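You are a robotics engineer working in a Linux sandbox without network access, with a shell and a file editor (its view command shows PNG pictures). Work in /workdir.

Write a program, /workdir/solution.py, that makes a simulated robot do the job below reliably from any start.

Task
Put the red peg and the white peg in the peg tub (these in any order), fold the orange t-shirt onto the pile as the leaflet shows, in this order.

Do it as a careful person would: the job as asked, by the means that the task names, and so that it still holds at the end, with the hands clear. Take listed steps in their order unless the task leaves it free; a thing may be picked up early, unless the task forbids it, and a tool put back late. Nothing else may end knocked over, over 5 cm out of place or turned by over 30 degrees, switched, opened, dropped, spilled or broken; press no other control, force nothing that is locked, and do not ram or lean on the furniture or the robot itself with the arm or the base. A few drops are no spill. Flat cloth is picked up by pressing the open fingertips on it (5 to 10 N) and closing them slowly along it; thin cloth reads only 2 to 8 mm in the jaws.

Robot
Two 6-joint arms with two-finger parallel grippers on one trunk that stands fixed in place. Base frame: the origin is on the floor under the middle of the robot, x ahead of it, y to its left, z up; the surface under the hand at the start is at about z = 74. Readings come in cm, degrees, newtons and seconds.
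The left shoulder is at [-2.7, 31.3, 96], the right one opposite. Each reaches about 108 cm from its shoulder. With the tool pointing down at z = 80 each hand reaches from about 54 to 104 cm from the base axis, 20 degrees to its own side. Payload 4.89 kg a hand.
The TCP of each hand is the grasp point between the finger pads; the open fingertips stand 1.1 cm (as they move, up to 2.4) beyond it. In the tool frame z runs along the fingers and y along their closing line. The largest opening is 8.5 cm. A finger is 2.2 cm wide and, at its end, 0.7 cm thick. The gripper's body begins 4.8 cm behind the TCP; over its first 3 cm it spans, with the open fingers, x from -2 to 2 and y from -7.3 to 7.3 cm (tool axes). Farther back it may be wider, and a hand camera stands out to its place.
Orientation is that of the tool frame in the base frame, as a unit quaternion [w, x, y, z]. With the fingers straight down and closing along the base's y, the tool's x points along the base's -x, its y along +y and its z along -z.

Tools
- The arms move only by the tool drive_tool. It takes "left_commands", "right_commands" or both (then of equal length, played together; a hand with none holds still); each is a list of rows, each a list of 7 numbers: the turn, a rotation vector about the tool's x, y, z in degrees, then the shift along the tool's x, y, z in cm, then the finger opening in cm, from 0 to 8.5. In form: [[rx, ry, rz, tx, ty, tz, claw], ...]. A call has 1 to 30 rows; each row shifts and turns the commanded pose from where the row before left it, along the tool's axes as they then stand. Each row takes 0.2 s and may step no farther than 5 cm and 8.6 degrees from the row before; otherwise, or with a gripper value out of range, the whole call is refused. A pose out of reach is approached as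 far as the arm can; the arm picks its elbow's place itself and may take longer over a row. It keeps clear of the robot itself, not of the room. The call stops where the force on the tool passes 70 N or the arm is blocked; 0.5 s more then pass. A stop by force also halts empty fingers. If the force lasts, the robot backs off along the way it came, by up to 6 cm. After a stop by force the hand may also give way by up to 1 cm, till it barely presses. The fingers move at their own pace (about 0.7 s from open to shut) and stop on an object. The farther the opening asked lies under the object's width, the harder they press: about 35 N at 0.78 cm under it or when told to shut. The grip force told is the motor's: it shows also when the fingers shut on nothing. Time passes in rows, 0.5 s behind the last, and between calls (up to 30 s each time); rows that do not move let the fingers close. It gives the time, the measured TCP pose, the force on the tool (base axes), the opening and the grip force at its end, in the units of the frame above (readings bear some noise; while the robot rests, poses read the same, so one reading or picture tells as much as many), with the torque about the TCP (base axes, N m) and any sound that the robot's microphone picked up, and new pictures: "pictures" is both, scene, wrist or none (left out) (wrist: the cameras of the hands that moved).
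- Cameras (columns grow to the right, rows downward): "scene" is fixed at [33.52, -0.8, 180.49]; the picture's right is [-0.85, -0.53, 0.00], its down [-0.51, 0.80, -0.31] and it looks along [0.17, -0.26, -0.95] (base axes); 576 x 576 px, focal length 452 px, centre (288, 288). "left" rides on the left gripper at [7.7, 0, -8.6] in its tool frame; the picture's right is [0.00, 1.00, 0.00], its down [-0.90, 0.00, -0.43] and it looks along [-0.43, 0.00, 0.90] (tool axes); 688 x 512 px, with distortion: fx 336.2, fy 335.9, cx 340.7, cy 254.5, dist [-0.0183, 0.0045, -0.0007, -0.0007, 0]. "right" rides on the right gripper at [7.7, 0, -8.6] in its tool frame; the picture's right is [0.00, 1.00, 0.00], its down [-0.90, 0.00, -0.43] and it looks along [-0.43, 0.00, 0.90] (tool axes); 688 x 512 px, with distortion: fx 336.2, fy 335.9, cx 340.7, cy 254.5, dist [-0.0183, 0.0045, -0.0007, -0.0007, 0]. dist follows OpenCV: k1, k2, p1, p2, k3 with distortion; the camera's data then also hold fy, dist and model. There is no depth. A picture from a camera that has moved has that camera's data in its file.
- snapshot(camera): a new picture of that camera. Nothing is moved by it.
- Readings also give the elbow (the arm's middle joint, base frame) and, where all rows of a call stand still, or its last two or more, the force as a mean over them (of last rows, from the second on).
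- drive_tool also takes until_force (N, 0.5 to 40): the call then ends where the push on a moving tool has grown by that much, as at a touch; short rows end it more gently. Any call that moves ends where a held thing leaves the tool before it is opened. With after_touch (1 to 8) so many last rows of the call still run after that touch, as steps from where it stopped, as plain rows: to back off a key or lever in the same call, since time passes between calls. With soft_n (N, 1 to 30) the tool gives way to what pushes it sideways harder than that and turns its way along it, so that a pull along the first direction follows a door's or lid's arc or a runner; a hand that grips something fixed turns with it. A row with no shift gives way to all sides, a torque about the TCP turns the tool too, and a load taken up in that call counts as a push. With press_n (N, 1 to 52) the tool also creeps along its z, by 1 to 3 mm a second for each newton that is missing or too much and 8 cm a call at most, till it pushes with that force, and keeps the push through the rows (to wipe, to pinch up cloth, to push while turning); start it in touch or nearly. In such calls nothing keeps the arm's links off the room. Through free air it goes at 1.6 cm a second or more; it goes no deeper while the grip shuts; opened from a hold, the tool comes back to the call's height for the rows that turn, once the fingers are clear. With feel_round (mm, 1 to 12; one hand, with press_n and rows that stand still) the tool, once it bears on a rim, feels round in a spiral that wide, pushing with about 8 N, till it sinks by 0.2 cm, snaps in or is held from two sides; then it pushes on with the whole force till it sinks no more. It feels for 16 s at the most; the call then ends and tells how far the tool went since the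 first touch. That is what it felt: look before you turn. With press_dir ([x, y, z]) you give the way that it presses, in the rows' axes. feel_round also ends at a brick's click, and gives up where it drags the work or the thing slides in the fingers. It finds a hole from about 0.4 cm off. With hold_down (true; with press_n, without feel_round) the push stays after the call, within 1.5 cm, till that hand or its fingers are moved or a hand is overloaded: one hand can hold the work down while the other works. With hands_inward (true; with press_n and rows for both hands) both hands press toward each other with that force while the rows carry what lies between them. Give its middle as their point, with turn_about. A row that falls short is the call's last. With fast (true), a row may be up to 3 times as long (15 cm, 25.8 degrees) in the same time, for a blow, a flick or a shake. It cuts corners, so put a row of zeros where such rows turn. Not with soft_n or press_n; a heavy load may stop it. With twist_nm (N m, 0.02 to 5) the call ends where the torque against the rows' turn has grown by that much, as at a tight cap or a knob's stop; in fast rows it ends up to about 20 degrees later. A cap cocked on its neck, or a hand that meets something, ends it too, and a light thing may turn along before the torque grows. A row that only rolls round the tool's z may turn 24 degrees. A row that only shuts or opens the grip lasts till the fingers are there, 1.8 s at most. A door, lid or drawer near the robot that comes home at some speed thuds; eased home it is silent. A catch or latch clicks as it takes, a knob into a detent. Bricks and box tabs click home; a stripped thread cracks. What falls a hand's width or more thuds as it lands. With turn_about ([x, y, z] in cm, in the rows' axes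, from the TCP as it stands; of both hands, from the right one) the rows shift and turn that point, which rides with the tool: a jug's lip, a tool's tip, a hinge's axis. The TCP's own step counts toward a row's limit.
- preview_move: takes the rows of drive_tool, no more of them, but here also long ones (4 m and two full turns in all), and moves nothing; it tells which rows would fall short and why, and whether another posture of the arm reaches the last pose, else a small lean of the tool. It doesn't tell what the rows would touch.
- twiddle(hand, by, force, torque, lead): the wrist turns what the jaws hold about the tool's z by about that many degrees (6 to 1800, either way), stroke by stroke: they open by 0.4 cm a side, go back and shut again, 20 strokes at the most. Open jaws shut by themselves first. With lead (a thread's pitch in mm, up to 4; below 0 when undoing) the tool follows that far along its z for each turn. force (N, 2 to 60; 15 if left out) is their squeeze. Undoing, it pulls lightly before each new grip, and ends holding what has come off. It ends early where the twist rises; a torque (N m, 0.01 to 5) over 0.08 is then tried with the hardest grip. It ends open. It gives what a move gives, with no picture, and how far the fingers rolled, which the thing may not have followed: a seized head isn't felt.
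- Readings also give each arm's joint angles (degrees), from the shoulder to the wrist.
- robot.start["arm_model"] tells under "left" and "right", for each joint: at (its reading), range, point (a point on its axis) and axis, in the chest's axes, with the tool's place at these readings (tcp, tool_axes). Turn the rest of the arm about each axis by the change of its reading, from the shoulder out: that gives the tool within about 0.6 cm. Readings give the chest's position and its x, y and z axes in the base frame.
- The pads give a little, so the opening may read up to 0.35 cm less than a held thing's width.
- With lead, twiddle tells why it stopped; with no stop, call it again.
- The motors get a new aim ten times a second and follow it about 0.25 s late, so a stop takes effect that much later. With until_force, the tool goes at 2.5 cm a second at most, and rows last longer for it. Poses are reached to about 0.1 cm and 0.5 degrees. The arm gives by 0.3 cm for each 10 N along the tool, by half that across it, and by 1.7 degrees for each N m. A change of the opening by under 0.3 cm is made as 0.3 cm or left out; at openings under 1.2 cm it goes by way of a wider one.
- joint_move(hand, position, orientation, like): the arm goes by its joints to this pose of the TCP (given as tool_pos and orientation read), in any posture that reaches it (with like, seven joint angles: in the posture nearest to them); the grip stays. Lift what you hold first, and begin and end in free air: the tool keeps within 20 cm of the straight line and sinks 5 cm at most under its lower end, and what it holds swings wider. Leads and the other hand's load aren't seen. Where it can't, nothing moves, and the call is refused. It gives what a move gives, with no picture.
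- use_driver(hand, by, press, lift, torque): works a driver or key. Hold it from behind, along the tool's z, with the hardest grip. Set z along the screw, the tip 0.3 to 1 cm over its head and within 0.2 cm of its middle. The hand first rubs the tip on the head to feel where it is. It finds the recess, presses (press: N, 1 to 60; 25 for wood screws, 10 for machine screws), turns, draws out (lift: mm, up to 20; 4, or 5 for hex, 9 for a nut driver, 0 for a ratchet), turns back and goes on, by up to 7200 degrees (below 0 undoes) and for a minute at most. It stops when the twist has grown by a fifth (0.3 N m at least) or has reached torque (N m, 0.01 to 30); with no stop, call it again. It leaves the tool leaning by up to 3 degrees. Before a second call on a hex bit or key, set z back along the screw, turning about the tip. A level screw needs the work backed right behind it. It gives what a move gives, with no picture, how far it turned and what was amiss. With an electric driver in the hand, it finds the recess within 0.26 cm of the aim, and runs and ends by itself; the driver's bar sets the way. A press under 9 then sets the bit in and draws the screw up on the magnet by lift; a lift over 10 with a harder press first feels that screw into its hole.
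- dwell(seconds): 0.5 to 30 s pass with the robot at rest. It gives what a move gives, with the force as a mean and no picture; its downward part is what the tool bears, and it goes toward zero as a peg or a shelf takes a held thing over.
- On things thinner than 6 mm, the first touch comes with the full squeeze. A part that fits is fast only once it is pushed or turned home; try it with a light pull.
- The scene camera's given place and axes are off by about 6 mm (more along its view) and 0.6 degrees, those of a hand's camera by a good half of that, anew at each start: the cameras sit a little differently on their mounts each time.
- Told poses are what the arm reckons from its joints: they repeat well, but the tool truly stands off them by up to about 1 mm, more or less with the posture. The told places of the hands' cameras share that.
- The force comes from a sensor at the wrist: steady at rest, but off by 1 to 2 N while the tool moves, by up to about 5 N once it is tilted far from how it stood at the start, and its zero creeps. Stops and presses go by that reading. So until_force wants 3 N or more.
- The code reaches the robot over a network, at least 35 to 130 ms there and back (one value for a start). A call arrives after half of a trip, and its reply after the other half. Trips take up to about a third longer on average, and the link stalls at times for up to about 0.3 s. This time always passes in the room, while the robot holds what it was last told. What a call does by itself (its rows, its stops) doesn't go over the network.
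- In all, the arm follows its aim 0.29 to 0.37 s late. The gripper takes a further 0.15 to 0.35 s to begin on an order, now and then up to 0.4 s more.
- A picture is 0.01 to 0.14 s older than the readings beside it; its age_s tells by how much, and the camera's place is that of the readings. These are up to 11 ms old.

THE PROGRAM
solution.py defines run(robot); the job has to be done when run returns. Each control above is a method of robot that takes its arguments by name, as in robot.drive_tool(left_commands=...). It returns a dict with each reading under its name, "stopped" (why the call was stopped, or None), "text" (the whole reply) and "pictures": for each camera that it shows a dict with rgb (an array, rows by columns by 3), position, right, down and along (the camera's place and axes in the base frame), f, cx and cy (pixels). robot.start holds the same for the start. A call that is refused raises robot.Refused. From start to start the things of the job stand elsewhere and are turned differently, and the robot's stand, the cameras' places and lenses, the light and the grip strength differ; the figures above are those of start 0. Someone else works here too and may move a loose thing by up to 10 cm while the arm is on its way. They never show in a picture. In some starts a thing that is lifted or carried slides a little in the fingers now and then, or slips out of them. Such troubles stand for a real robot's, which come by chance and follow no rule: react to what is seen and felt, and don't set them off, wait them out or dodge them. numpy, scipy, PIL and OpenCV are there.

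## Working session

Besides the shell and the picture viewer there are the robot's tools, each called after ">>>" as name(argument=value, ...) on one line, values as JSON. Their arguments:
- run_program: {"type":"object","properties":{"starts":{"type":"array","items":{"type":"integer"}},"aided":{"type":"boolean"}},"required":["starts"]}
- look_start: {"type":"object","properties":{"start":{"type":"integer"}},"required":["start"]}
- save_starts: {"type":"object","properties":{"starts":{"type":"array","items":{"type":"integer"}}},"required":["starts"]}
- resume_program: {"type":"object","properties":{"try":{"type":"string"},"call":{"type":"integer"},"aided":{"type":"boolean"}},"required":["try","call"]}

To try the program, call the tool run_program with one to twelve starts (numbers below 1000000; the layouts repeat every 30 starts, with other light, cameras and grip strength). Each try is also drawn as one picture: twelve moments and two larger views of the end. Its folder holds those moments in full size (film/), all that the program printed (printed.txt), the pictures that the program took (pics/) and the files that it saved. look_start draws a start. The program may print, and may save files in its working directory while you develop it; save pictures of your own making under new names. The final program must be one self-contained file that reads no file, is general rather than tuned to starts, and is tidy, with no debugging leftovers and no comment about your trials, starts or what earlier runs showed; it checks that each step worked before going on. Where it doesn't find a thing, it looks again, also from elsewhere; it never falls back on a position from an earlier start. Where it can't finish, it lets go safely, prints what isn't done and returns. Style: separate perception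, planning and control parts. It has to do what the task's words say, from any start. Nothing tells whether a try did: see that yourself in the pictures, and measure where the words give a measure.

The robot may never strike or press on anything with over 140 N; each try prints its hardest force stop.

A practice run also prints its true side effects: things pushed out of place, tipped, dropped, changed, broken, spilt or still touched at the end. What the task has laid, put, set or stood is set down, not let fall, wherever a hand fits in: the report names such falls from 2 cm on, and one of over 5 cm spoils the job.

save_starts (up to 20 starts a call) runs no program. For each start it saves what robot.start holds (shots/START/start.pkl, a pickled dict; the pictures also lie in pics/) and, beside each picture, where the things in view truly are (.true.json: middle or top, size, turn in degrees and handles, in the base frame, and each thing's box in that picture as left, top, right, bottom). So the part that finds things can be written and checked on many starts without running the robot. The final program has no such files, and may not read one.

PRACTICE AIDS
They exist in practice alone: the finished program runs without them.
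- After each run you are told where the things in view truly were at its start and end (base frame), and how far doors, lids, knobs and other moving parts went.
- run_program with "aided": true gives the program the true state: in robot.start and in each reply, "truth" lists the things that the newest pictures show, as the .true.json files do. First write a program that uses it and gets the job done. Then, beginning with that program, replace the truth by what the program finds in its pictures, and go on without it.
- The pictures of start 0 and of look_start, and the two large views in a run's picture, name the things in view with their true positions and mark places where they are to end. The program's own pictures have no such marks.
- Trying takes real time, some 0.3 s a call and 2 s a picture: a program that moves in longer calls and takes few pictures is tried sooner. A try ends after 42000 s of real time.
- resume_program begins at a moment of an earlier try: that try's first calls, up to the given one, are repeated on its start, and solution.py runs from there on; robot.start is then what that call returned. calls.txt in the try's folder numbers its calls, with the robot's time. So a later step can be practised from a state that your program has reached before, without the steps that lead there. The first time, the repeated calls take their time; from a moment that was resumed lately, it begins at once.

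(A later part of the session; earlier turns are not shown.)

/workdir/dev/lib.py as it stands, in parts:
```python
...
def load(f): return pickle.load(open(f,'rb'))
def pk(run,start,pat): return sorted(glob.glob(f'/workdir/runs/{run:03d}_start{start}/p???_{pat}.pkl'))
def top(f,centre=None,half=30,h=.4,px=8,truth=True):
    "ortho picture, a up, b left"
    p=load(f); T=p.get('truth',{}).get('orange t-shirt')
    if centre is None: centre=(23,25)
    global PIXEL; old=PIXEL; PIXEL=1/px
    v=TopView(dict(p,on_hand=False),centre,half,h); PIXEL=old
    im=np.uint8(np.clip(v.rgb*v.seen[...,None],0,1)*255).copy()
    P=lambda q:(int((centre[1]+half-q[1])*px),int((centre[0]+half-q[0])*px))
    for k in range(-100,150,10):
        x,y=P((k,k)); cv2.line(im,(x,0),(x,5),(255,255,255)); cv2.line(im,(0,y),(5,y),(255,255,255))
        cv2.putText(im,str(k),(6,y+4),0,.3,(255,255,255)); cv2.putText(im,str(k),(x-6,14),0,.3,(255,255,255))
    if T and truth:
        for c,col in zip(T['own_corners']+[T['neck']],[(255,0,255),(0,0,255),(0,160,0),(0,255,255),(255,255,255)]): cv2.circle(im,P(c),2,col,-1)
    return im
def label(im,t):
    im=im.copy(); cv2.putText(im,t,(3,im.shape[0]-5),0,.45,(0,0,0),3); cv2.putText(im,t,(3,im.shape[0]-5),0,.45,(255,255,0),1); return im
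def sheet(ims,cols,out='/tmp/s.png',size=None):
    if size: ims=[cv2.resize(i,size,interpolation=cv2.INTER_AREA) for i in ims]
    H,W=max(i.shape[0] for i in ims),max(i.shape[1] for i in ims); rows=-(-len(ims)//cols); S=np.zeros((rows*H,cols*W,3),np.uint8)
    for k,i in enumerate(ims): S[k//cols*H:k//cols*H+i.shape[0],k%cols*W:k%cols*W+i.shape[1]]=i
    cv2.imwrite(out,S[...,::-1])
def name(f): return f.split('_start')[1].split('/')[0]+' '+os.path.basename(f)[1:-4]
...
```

```bash
cd /workdir; for s in 180 181 182 184 186 187 190 193 194 197 205 209; do echo "== $s"; awk '/MEAS s4/{p=1} p||/LAYOUT|: [a-z]/' runs/014_start$s/log.txt | grep -vE "picture|truth|PREVIEW|^     (left|right)|plan s5|PILE" | grep -E "^[A-Za-z]|press_n|STOP" | sed -E 's/ F=\[[^]]*\]//g; s/real=[0-9]+ n=11 \{.press_n.: 7\}//' | cut -c1-190; done
```

```text
== 180
LAYOUT 0 {'two': 1, 'early': False} frame -0.5 arms [[-20.3, 80.6], [-19.6, -3.4]]
stowing the pegs: the peg is not between the fingers
  t=123.3 real=1285 n=2 {'until_force': 3.5} STOP stopped in row 2 (right hand): the force on the tool changed by as much as was asked; the commanded pose now lies on the row's line, as far 
MEAS s4 [1.4, 25.7] -0.1 len 43.8 
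  t=260.0   l:[3.5, 31.6, 0.2, -90.3, 5.2, -20.3] w=0.33 r:[2.7, 18.4, 0.2, 89.8, 9.2, -15.8] w=0.36
AIM [26.0, 25.6] -0.1 shift [1.5, 0.2]
MEAS s4 [5.0, 25.9] -1.7 len 22.1 
MEAS s5 up False floor 0.0 at [16.0, 25.6] -1.3 off goal [1.3, -0.1] -1.2 len 22.2 ends [22.1, 21.3] 
  t=317.3   l:[22.3, 32.1, 0.5, -91.1, -12.8, -11.8] w=0.69 r:[22.1, 18.8, 0.4, -90.9, -11.4, 16.4] w=0.36
MEAS s5 up False floor 0.0 at [27.8, 37.5] 99.3 off goal [0.1, 2.3] -6.2 len 20.7 ends [20.7, 20.7] 
  t=354.3   l:[33.4, 44.6, 0.2, -170.6, -5.9, -13.3] w=0.59 r:[20.2, 42.6, 0.6, 9.5, 13.9, -9.7] w=0.63
MEAS s5 up False floor 4.2 at [12.5, -11.1] 8.5 off goal [-1.6, 0.8] 3.2 len 24.9 ends [24.5, 24.2] misfit 2.6 ['its edges are off those of the pile'] 
  t=405.3   l:[19.2, -3.7, 4.2, -81.4, -3.5, -17.1] w=0.4 r:[21.3, -16.5, 4.5, -81.3, -7.4, 11.1] w=0.43
MEAS s5 up True floor 0.0 at [23.6, 27.7] 120.3 off goal [-6.3, 8.4] 14.8 len 39.8 ends [29.8, 39.8] 
turning the shirt over: a move was refused: 15.232404346020221 is not a number from 0 to 8.5
MEAS s5 up True floor 0.0 at [23.6, 27.7] 120.4 off goal [-6.3, 8.4] 14.9 len 39.8 ends [29.8, 39.8] 
turning the shirt over: a move was refused: 15.194674946475796 is not a number from 0 to 8.5
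MEAS s5 up True floor 0.0 at [23.6, 27.7] 120.3 off goal [-6.3, 8.4] 14.8 len 39.8 ends [29.8, 39.7] 
Not done: fold the shirt onto the pile (turning the shirt over did not work).
END
== 181
LAYOUT 1 {} frame -45.0 arms [[-56.4, -13.9], [3.0, -73.3]]
  t=100.1 real=962 n=2 {'until_force': 3.5} STOP stopped in row 2 (left hand): the force on the tool changed by as much as was asked; the commanded pose now lies on the row's line, as far al
  t=137.5 real=1735 n=13  STOP stopped in row 4 (left hand): the held thing left the tool; the commanded pose is now the measured one l:[16.1, 39.8, 10.3, 88.1, 8.4, 6.5] w=0.0 r:[15.3, 13.6
laying the shirt flat: a move was stopped: stopped in row 4 (left hand): the held thing left the tool; the commanded pose is now the measured one
MEAS s4 [-1.5, 11.6] -0.8 len 42.3 
  t=289.8   l:[2.0, 17.0, 0.6, -90.8, 4.8, -3.9] w=0.36 r:[2.1, 4.4, 0.3, 89.2, 5.3, 12.2] w=0.44
AIM [25.2, 11.3] -0.8 shift [1.9, -2.0]
MEAS s4 [6.1, 8.9] 1.4 len 21.4 
MEAS s5 up False floor 0.0 at [16.8, 9.1] 2.1 off goal [2.5, -2.2] 3.0 len 21.6 ends [21.4, 20.2] 
  t=358.3   l:[21.9, 16.2, 0.6, -87.7, -12.3, 11.6] w=0.44 r:[22.3, 3.0, 0.5, -87.9, -13.3, 36.1] w=0.32
MEAS s5 up False floor 4.2 at [11.6, -9.4] -2.9 off goal [-2.1, -0.0] -1.8 len 21.7 ends [20.5, 21.7] misfit 2.4 ['its size is not that of the pile', 'its edges are off those of the pile'] 
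  t=403.5   l:[17.6, -3.3, 4.4, -92.7, -7.0, -19.7] w=0.61 r:[16.8, -16.3, 4.5, -92.9, -5.7, 8.2] w=0.47
MEAS s5 up False floor 4.2 at [12.0, -11.0] 20.4 off goal [-1.7, -1.6] 21.5 len 26.4 ends [25.4, 23.0] misfit 7.7 ['its size is not that of the pile', 'its edges are off those of the pile'] 
  t=450.1   l:[15.1, -2.8, 4.5, -69.5, 0.2, -17.1] w=0.76 r:[19.6, -15.1, 4.4, -69.9, -9.7, 9.5] w=0.47
MEAS s5 up False floor 4.2 at [12.5, -11.1] 11.2 off goal [-1.2, -1.7] 12.3 len 23.3 ends [23.3, 21.6] misfit 5.2 ['its size is not that of the pile', 'its edges are off those of the pile', 
  t=492.2   l:[16.9, -3.6, 4.5, -78.4, -2.9, -16.8] w=0.72 r:[19.6, -16.4, 4.4, -78.7, -7.9, 10.4] w=0.44
MEAS s5 up False floor 4.2 at [14.3, -10.1] 3.3 off goal [0.6, -0.7] 4.4 len 22.5 ends [21.8, 21.7] misfit 2.0 ['its size is not that of the pile'] 
  t=537.1   l:[20.4, -3.3, 4.5, -86.8, -4.4, -20.3] w=0.36 r:[21.2, -16.4, 4.4, -87.0, -6.2, 8.2] w=0.65
MEAS s5 up False floor 4.2 at [14.5, -9.4] -13.3 off goal [0.8, 0.1] -12.2 len 20.9 ends [18.6, 20.8] misfit 3.8 ['its size is not that of the pile', 'its edges are off those of the pile'] 
Not done: fold the shirt onto the pile (turning the shirt over did not work).
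END
== 182
LAYOUT 2 {'byfold': 1, 'scoop': 0} frame -45.0 arms [[-61.5, -27.1], [-2.1, -86.5]]
  t=104.6 real=1141 n=2 {'until_force': 3.5} STOP stopped in row 2 (right hand): the force on the tool changed by as much as was asked; the commanded pose now lies on the row's line, as far 
tucking a side in: the fingers did not get the cloth
MEAS s4 [1.2, 9.3] 8.7 len 43.1 
  t=289.8   l:[3.6, 16.1, 0.3, -81.5, 6.5, -7.1] w=0.37 r:[4.1, 3.8, 0.4, 98.7, 3.7, 8.8] w=0.53
AIM [25.6, 13.0] 8.7 shift [1.6, 1.0]
MEAS s4 [5.8, 11.3] 4.9 len 21.3 
MEAS s5 up False floor 0.0 at [16.3, 12.3] 2.0 off goal [1.8, 0.7] -6.7 len 21.4 ends [20.8, 21.4] 
  t=360.3   l:[6.8, 18.6, 0.8, -88.1, 6.5, -3.8] w=0.84 r:[7.6, 5.4, 0.7, -77.8, 1.8, 21.1] w=0.81
MEAS s5 up True floor 4.2 at [15.5, -9.6] 9.8 off goal [0.6, 1.5] 4.5 len 22.6 ends [22.9, 21.8] misfit 2.8 [] 
MEAS s6 up True floor 4.2 at [15.5, -9.6] 9.6 off goal [0.7, 1.5] 4.3 len 22.5 ends [22.9, 21.8] misfit 2.7 [] 
  t=402.4   l:[5.2, -4.5, 4.9, -80.3, 6.2, 1.0] w=0.68 r:[6.8, -17.8, 5.0, 99.6, 4.6, 8.9] w=0.81
MEAS s6 up True floor 4.2 at [15.6, -10.9] 7.3 off goal [0.6, 0.2] 1.9 len 22.8 ends [23.1, 22.2] misfit 1.1 [] 
END
== 184
LAYOUT 4 {'misfit': 0.3, 'byfold': 1} frame 0.5 arms [[-24.5, 65.3], [-25.2, -18.7]]
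  t=105.5 real=1182 n=2 {'until_force': 3.5} STOP stopped in row 2 (right hand): the force on the tool changed by as much as was asked; the commanded pose now lies on the row's line, as far 
MEAS s4 [1.1, 25.9] -1.8 len 44.1 
  t=223.4   l:[3.7, 32.5, 0.3, -91.9, 5.3, -0.5] w=0.41 r:[3.4, 18.4, 0.4, 88.0, 5.3, 0.1] w=0.32
AIM [26.2, 25.1] -1.8 shift [1.7, -0.1]
MEAS s4 [5.1, 25.8] -1.3 len 22.6 
MEAS s5 up False floor 0.0 at [16.4, 25.5] -2.0 off goal [1.6, 0.0] -0.1 len 22.7 ends [22.4, 22.8] 
  t=321.4   l:[8.9, 32.3, 0.6, -92.3, 12.3, -8.6] w=0.77 r:[8.4, 19.0, 0.7, -92.0, 13.4, 23.7] w=0.68
MEAS s5 up True floor 4.2 at [14.1, -7.6] 11.8 off goal [-1.7, 1.0] 8.6 len 23.5 ends [23.5, 23.4] misfit 4.2 ['its size is not that of the pile', 'its edges are off those of the pile'] 
MEAS s6 up True floor 4.2 at [14.1, -7.6] 11.9 off goal [-1.7, 1.0] 8.6 len 23.5 ends [23.5, 23.4] misfit 4.2 ['its size is not that of the pile', 'its edges are off those of the pile'] 
  t=366.1   l:[4.3, -3.1, 4.9, -77.9, 11.6, -26.7] w=0.71 r:[7.1, -15.9, 4.8, 101.9, 1.8, 20.9] w=0.68
MEAS s6 up True floor 4.2 at [15.5, -8.2] 4.5 off goal [-0.3, 0.3] 1.2 len 22.4 ends [22.5, 22.2] misfit 0.8 ['its size is not that of the pile', 'its edges are off those of the pile'] 
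Not done: fold the shirt onto the pile (the shirt is folded, but its size is not that of the pile and its edges are off those of the pile).
END
== 186
LAYOUT 6 {'two': 1, 'byfold': 1, 'scoop': 0} frame -0.5 arms [[-20.3, 62.4], [-19.6, -21.6]]
stowing the pegs: the peg is not between the fingers
  t=138.1 real=1010 n=2 {'until_force': 3.5} STOP stopped in row 2 (left hand): the force on the tool changed by as much as was asked; the commanded pose now lies on the row's line, as far a
MEAS s4 [1.1, 24.6] -2.2 len 42.8 
  t=333.4   l:[4.1, 31.0, 0.4, -92.0, 5.3, 3.6] w=0.23 r:[3.4, 17.8, 0.2, 87.7, 5.6, 8.0] w=0.23
AIM [25.5, 23.7] -2.2 shift [2.6, -1.1]
MEAS s4 [5.3, 23.6] -4.5 len 22.9 
MEAS s5 up False floor 0.0 at [16.6, 22.7] -4.0 off goal [2.2, -1.3] -1.9 len 23.0 ends [22.9, 22.9] 
  t=388.4   l:[7.0, 30.0, 0.7, -93.9, 12.7, 2.6] w=0.85 r:[6.0, 16.8, 0.6, 85.8, 12.7, 7.2] w=0.85
MEAS s5 up True floor 0.0 at [30.0, 21.3] 102.2 off goal [-0.7, 0.2] -3.3 len 24.4 ends [23.7, 24.6] 
  t=423.2   l:[26.1, 9.4, 0.4, 12.6, 13.2, 15.2] w=0.75 r:[38.7, 12.6, 0.6, 12.0, -14.2, 9.3] w=0.75
MEAS s5 up True floor 4.2 at [14.9, -11.7] -1.9 off goal [-0.4, -0.4] -3.6 len 24.0 ends [23.6, 24.2] misfit 1.5 ['its size is not that of the pile'] 
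MEAS s6 up True floor 4.2 at [14.8, -11.7] -1.8 off goal [-0.5, -0.4] -3.4 len 23.8 ends [23.4, 24.0] misfit 1.6 ['its size is not that of the pile'] 
Not done: fold the shirt onto the pile (the shirt is folded, but its size is not that of the pile).
END
== 187
LAYOUT 7 {'scoop': 0} frame -45.0 arms [[-61.4, -11.0], [-2.0, -70.4]]
stowing the pegs: the peg is not between the fingers
  t=113.9 real=1294 n=2 {'until_force': 3.5} STOP stopped in row 2 (right hand): the force on the tool changed by as much as was asked; the commanded pose now lies on the row's line, as far 
MEAS s4 [-3.4, 3.5] 13.3 len 36.4 
  t=280.8   l:[2.0, 10.9, 0.6, -76.4, 4.5, 1.3] w=0.36 r:[1.9, -1.2, 0.3, 103.1, 3.0, 8.8] w=0.36
AIM [22.1, 9.5] 13.3 shift [0.8, 1.6]
MEAS s4 [4.8, 7.8] 4.9 len 18.7 
MEAS s5 up False floor 0.0 at [13.9, 8.4] 5.4 off goal [1.2, 0.8] -7.9 len 19.2 ends [17.4, 18.3] 
  t=344.0   l:[19.5, 15.6, 0.0, -84.7, -12.1, 2.4] w=0.12 r:[21.1, 2.8, 0.1, -85.0, -14.4, 26.8] w=0.32
MEAS s5 up False floor 0.0 at [8.6, 3.0] 4.2 off goal [-5.8, 13.3] 4.8 len 17.7 ends [16.7, 17.7] 
  t=393.0   l:[14.4, 9.8, 0.2, -85.6, -10.3, -20.8] w=0.48 r:[16.4, -3.4, 4.3, -85.9, -13.2, 7.6] w=0.65
MEAS s5 up True floor 4.2 at [12.3, -13.1] 26.4 off goal [-1.9, -2.8] 27.0 len 24.7 ends [24.7, 20.7] misfit 10.3 ['its size is not that of the pile', 'its edges are off those of the pile', 
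MEAS s6 up True floor 4.2 at [12.3, -13.1] 26.6 off goal [-1.9, -2.8] 27.2 len 24.7 ends [24.7, 20.7] misfit 10.3 ['its size is not that of the pile', 'its edges are off those of the pile', 
squaring the shirt: a move was refused: 9.231606964881376 is not a number from 0 to 8.5
MEAS s6 up True floor 4.2 at [12.3, -13.1] 26.1 off goal [-1.9, -2.8] 26.8 len 24.7 ends [24.7, 20.8] misfit 10.2 ['its size is not that of the pile', 'its edges are off those of the pile', 
Not done: fold the shirt onto the pile (the shirt is folded, but its size is not that of the pile and its edges are off those of the pile and it is not square).
END
== 190
LAYOUT 10 {'two': 1, 'scoop': 0} frame 0.0 arms [[-55.1, 48.8], [-55.1, -35.2]]
  t=89.5 real=955 n=2 {'until_force': 3.5} STOP stopped in row 2 (left hand): the force on the tool changed by as much as was asked; the commanded pose now lies on the row's line, as far alo
MEAS s4 [1.0, 23.5] 0.5 len 43.8 
  t=235.8   l:[3.4, 30.6, 0.3, -89.5, 5.1, 0.1] w=0.36 r:[3.8, 15.9, 0.3, 90.2, 5.1, -0.2] w=0.32
AIM [26.0, 23.7] 0.5 shift [2.4, -0.7]
MEAS s4 [5.4, 22.5] 2.2 len 22.1 
MEAS s5 up False floor 0.0 at [16.4, 22.9] 2.1 off goal [1.6, -0.7] 1.6 len 22.2 ends [22.1, 21.7] 
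  t=310.4   l:[25.4, 29.9, 0.6, -88.1, -6.1, -0.3] w=0.68 r:[25.7, 17.3, 0.5, 92.2, -7.6, 40.2] w=0.76
MEAS s5 up False floor 0.0 at [13.1, 19.4] 283.6 off goal [0.6, -0.9] 13.6 len 23.3 ends [23.3, 22.2] 
  t=351.0   l:[9.2, 9.2, 0.3, 13.2, 24.8, 18.3] w=0.49 r:[21.9, 11.7, 0.2, 13.4, -2.8, 11.9] w=0.76
MEAS s5 up False floor 4.2 at [12.9, -7.5] -42.9 off goal [0.1, 3.1] -46.0 len 31.7 ends [24.6, 26.8] misfit 14.3 ['its size is not that of the pile', 'its edges are off those of the pile', 
  t=405.7   l:[15.6, -17.7, 4.4, 17.1, 44.5, 19.2] w=0.36 r:[22.8, -7.5, 4.5, 47.0, -4.6, 4.4] w=0.56
MEAS s5 up False floor 4.2 at [9.1, -8.4] -20.2 off goal [-3.8, 2.5] -23.3 len 25.8 ends [22.8, 25.1] misfit 10.1 ['its size is not that of the pile', 'its edges are off those of the pile', 
  t=469.3   l:[19.0, -5.7, 4.3, -100.0, -10.8, -26.4] w=0.43 r:[15.6, -17.9, 4.5, 69.7, -5.5, 2.1] w=0.68
MEAS s5 up True floor 0.0 at [10.0, 23.9] 320.0 off goal [-1.9, -4.0] 50.0 len 31.0 ends [25.9, 27.8] 
  t=509.1   l:[21.1, 23.4, 0.4, -130.0, -11.5, 5.0] w=0.52 r:[13.2, 12.6, 0.2, 50.1, -3.9, 13.8] w=0.36
MEAS s5 up True floor 4.2 at [11.2, -10.8] 1.5 off goal [-1.9, -0.1] -1.6 len 23.6 ends [23.4, 22.1] misfit 2.2 ['its size is not that of the pile', 'its edges are off those of the pile'] 
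MEAS s6 up True floor 4.2 at [11.2, -10.9] 2.7 off goal [-1.9, -0.1] -0.4 len 23.8 ends [23.6, 22.1] misfit 1.9 ['its size is not that of the pile', 'its edges are off those of the pile'] 
Not done: fold the shirt onto the pile (the shirt is folded, but its size is not that of the pile and its edges are off those of the pile).
END
== 193
LAYOUT 13 {'two': 1} frame 0.0 arms [[-49.4, 68.6], [-49.4, -15.4]]
  t=101.3 real=1174 n=2 {'until_force': 3.5} STOP stopped in row 2 (right hand): the force on the tool changed by as much as was asked; the commanded pose now lies on the row's line, as far 
MEAS s4 [1.0, 25.3] 0.4 len 43.4 
  t=235.2   l:[1.8, 32.1, -0.0, -89.0, 2.2, -3.8] w=2.52 r:[3.5, 18.2, 0.3, 90.8, 5.5, 0.2] w=0.29
  t=236.6 real=3962 n=11  STOP stopped in row 3 (left hand): the force on the tool passed its limit at 76 N (the readings are from after the stop); the commanded pose is now the measured one
folding the hem up: a move was stopped: stopped in row 3 (left hand): the force on the tool passed its limit at 76 N (the readings are from after the stop); the commanded pose is now the mea
MEAS s4 [-0.1, 25.1] 1.3 len 43.6 
  t=257.0   l:[2.6, 31.9, 0.3, -88.7, 5.6, -3.9] w=0.33 r:[2.8, 17.9, 0.3, 91.2, 5.5, 0.1] w=0.44
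AIM [25.9, 25.7] 1.3 shift [2.4, -0.5]
MEAS s4 [5.5, 24.7] 1.5 len 22.1 
MEAS s5 up False floor 0.0 at [16.5, 25.0] 1.0 off goal [1.8, -0.5] -0.3 len 22.4 ends [22.1, 21.9] 
  t=302.7   l:[23.0, 31.7, 0.5, -89.2, -11.7, -4.6] w=0.72 r:[23.2, 18.5, 0.6, 90.9, -12.5, 3.9] w=0.75
MEAS s5 up True floor 0.0 at [15.6, 26.5] 107.1 off goal [0.6, 0.3] 2.1 len 21.3 ends [20.8, 21.3] 
  t=338.2   l:[7.6, 30.3, 0.4, 17.3, 30.8, -3.3] w=0.68 r:[20.2, 34.4, 0.6, 17.1, 3.6, -11.4] w=0.64
MEAS s5 up True floor 4.2 at [13.0, -9.8] 6.6 off goal [-1.2, -0.2] 2.2 len 21.5 ends [20.8, 21.3] misfit 1.7 [] 
MEAS s6 up True floor 4.2 at [13.0, -9.8] 6.7 off goal [-1.2, -0.3] 2.2 len 21.5 ends [20.9, 21.4] misfit 1.7 [] 
END
== 194
LAYOUT 14 {'misfit': 0.3} frame 0.0 arms [[-34.5, 43.4], [-34.5, -40.6]]
  t=102.3 real=995 n=2 {'until_force': 3.5} STOP stopped in row 2 (left hand): the force on the tool changed by as much as was asked; the commanded pose now lies on the row's line, as far al
MEAS s4 [2.1, 23.8] 0.3 len 43.0 
  t=248.0   l:[3.1, 30.3, 0.4, -89.7, 9.4, 4.1] w=0.23 r:[3.5, 16.9, 0.4, 90.2, 9.5, 7.7] w=0.65
AIM [25.6, 24.0] 0.3 shift [1.6, -2.4]
MEAS s4 [5.0, 20.8] 3.5 len 22.5 
MEAS s5 up False floor 0.0 at [16.1, 21.5] 2.8 off goal [1.5, -2.4] 2.5 len 22.6 ends [22.0, 21.9] 
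  t=319.9   l:[22.3, 28.4, 0.3, 92.7, -11.4, -8.8] w=0.39 r:[23.1, 15.2, 0.7, 92.7, -13.1, 19.5] w=0.44
MEAS s5 up False floor 4.2 at [14.9, -11.5] 25.5 off goal [-0.4, -0.7] 19.7 len 24.1 ends [23.4, 20.6] misfit 5.8 ['its size is not that of the pile'] 
  t=389.8   l:[16.0, -3.7, 4.4, 115.2, -1.8, -10.0] w=0.44 r:[22.0, -15.4, 4.7, 115.2, -13.7, 15.4] w=0.16
  t=395.9 real=6663 n=30  STOP stopped in row 24 (right hand): the held thing left the tool; the commanded pose is now the measured one l:[13.2, -12.0, 23.2, 5.5, -10.5, -1.8] w=0.36 r:[-0.1
turning the shirt over: a move was stopped: stopped in row 24 (right hand): the held thing left the tool; the commanded pose is now the measured one
MEAS s5 up False floor 4.2 at [8.2, -10.7] 65.2 off goal [-7.0, 0.7] 59.5 len 31.2 ends [23.2, 30.9] misfit 21.4 ['its size is not that of the pile', 'its edges are off those of the pile', '
turning the shirt over: a move was refused: 12.907396153092037 is not a number from 0 to 8.5
MEAS s5 up False floor 4.2 at [8.2, -10.7] 65.3 off goal [-7.0, 0.7] 59.5 len 31.2 ends [23.2, 30.9] misfit 21.4 ['its size is not that of the pile', 'its edges are off those of the pile', '
turning the shirt over: a move was refused: 12.896680286720777 is not a number from 0 to 8.5
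MEAS s5 up False floor 4.2 at [8.1, -10.7] 65.3 off goal [-7.0, 0.7] 59.5 len 31.2 ends [23.2, 30.9] misfit 21.4 ['its size is not that of the pile', 'its edges are off those of the pile', '
turning the shirt over: a move was refused: 12.89975559980321 is not a number from 0 to 8.5
MEAS s5 up False floor 4.2 at [8.2, -10.7] 65.2 off goal [-7.0, 0.7] 59.5 len 31.2 ends [23.2, 30.9] misfit 21.4 ['its size is not that of the pile', 'its edges are off those of the pile', '
Not done: fold the shirt onto the pile (turning the shirt over did not work).
END
== 197
LAYOUT 17 {'two': 1, 'early': False, 'scoop': 0} frame 0.0 arms [[-19.6, 33.6], [-19.6, -50.4]]
  t=108.5 real=985 n=2 {'until_force': 3.5} STOP stopped in row 2 (right hand): the force on the tool changed by as much as was asked; the commanded pose now lies on the row's line, as far a
MEAS s4 [0.8, 14.1] -0.1 len 43.0 
  t=261.6   l:[3.4, 21.2, 0.4, -80.1, 0.0, 28.4] w=0.25 r:[3.2, 7.8, 0.3, 89.5, 5.2, 31.9] w=0.28
AIM [25.6, 14.0] -0.1 shift [2.5, -1.7]
MEAS s4 [5.7, 11.3] 3.4 len 22.2 
MEAS s5 up False floor 0.0 at [16.8, 11.8] 2.9 off goal [2.2, -2.2] 3.0 len 22.3 ends [21.8, 21.7] 
  t=307.7   l:[25.5, 18.8, 0.3, 92.5, -11.7, -8.5] w=0.47 r:[26.0, 5.9, 0.5, 92.5, -12.9, 19.7] w=0.71
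MEAS s5 up False floor 0.0 at [23.3, 21.6] -102.7 off goal [-1.3, -1.1] 2.3 len 21.3 ends [20.8, 21.1] 
  t=349.6   l:[15.0, 14.5, 0.5, -12.8, 6.9, 11.1] w=0.78 r:[27.9, 11.8, 0.4, 167.3, -5.2, 14.1] w=0.78
MEAS s5 up True floor 4.2 at [16.0, -10.8] 2.3 off goal [1.2, -0.6] -0.5 len 21.0 ends [20.4, 20.9] misfit 1.4 [] 
MEAS s6 up True floor 4.2 at [16.0, -10.8] 2.4 off goal [1.2, -0.6] -0.3 len 21.0 ends [20.3, 20.8] misfit 1.4 [] 
END
== 205
LAYOUT 25 {} frame -45.0 arms [[-66.6, -16.1], [-7.2, -75.5]]
  t=126.7 real=1641 n=2 {'until_force': 3.5} STOP stopped in row 2 (left hand): the force on the tool changed by as much as was asked; the commanded pose now lies on the row's line, as far a
MEAS s4 [-0.9, 10.6] 2.0 len 42.8 
  t=281.0   l:[2.1, 17.5, 0.4, -88.3, 5.0, 0.4] w=0.6 r:[2.3, 3.2, 0.2, 91.9, 4.6, 8.4] w=0.36
AIM [25.5, 11.5] 2.0 shift [2.1, -1.1]
MEAS s4 [6.4, 9.1] 2.9 len 21.6 
MEAS s5 up False floor 0.0 at [17.2, 9.8] 2.1 off goal [2.6, -1.4] 0.1 len 21.6 ends [21.6, 20.4] 
  t=336.2   l:[23.0, 18.8, 0.6, -117.8, 8.6, 27.6] w=0.67 r:[22.9, 3.6, 0.6, -88.2, -7.5, 48.2] w=0.48
MEAS s5 up True floor 4.2 at [16.1, -9.8] -1.6 off goal [0.9, 1.3] -4.4 len 21.9 ends [19.8, 21.9] misfit 2.8 [] 
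MEAS s6 up True floor 4.2 at [16.1, -9.8] -1.6 off goal [0.9, 1.3] -4.3 len 22.0 ends [19.8, 22.0] misfit 2.7 [] 
  t=383.5   l:[21.3, -2.1, 4.6, -111.7, 0.8, 16.9] w=0.55 r:[20.6, -16.5, 4.4, 88.5, -5.7, 16.4] w=0.48
MEAS s6 up False floor 4.2 at [11.9, -11.8] 7.8 off goal [-3.3, -0.5] 5.0 len 26.3 ends [23.9, 26.3] misfit 4.4 ['its size is not that of the pile', 'its edges are off those of the pile'] 
Not done: fold the shirt onto the pile (the shirt is folded, but its size is not that of the pile and its edges are off those of the pile).
END
== 209
LAYOUT 29 {'byfold': 1} frame -45.0 arms [[-56.5, -9.0], [2.9, -68.4]]
  t=94.6 real=919 n=2 {'until_force': 3.5} STOP stopped in row 2 (left hand): the force on the tool changed by as much as was asked; the commanded pose now lies on the row's line, as far alo
folding a side in: the fingers did not get the cloth
MEAS s4 [-0.9, 12.4] 0.6 len 42.6 
  t=309.9   l:[2.1, 19.1, 0.5, -89.7, 5.4, 0.2] w=0.36 r:[2.1, 5.9, 0.3, 90.6, 5.1, 12.6] w=0.49
AIM [25.4, 12.7] 0.6 shift [1.8, -1.2]
MEAS s4 [6.0, 10.8] 1.4 len 21.4 
MEAS s5 up False floor 0.0 at [16.7, 11.0] 1.5 off goal [2.2, -1.6] 0.9 len 21.6 ends [20.8, 21.6] 
  t=381.2   l:[10.1, 4.5, 0.6, 92.1, 11.3, 32.9] w=0.76 r:[9.9, 17.6, 0.7, 91.8, 12.2, 0.6] w=0.68
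MEAS s5 up True floor 4.2 at [14.9, -9.0] 5.3 off goal [0.2, 1.0] 1.1 len 23.1 ends [23.6, 22.2] misfit 1.3 [] 
MEAS s6 up True floor 4.2 at [14.9, -9.0] 5.3 off goal [0.2, 1.0] 1.1 len 23.1 ends [23.6, 22.2] misfit 1.3 [] 
END
```

```bash
cd /workdir; cat > /tmp/a.py <<'E'
from lib import *
def row(s):
    fs=sorted(pk(14,s,'s4_*')+pk(14,s,'s5_*')+pk(14,s,'s6_*')); out=[]; last=None
    for f in fs:
        T=load(f)['truth'].get('orange t-shirt')
        if T is None: continue
        key=np.array(T['own_corners']+[T['neck']])
        if last is not None and np.abs(key-last).max()<.7: continue
        last=key; on=T['centre'][2]>3
        out.append(label(top(f,centre=T['centre'][:2],half=23 if not out else 19,px=5.2 if not out else 6.3,h=5 if on else 1),name(f).replace('_left','').replace('_right','')))
    return out[:6]
for k,S in enumerate(([180,181,182,184,186,187],[190,193,194,197,205,209])):
    ims=[]
    for s in S: r=row(s); ims+=r+[np.zeros_like(r[0])]*(6-len(r))
    sheet(ims,6,f'/tmp/s{k}.png')
E
dev/py /tmp/a.py
```

```text
(no output)
```

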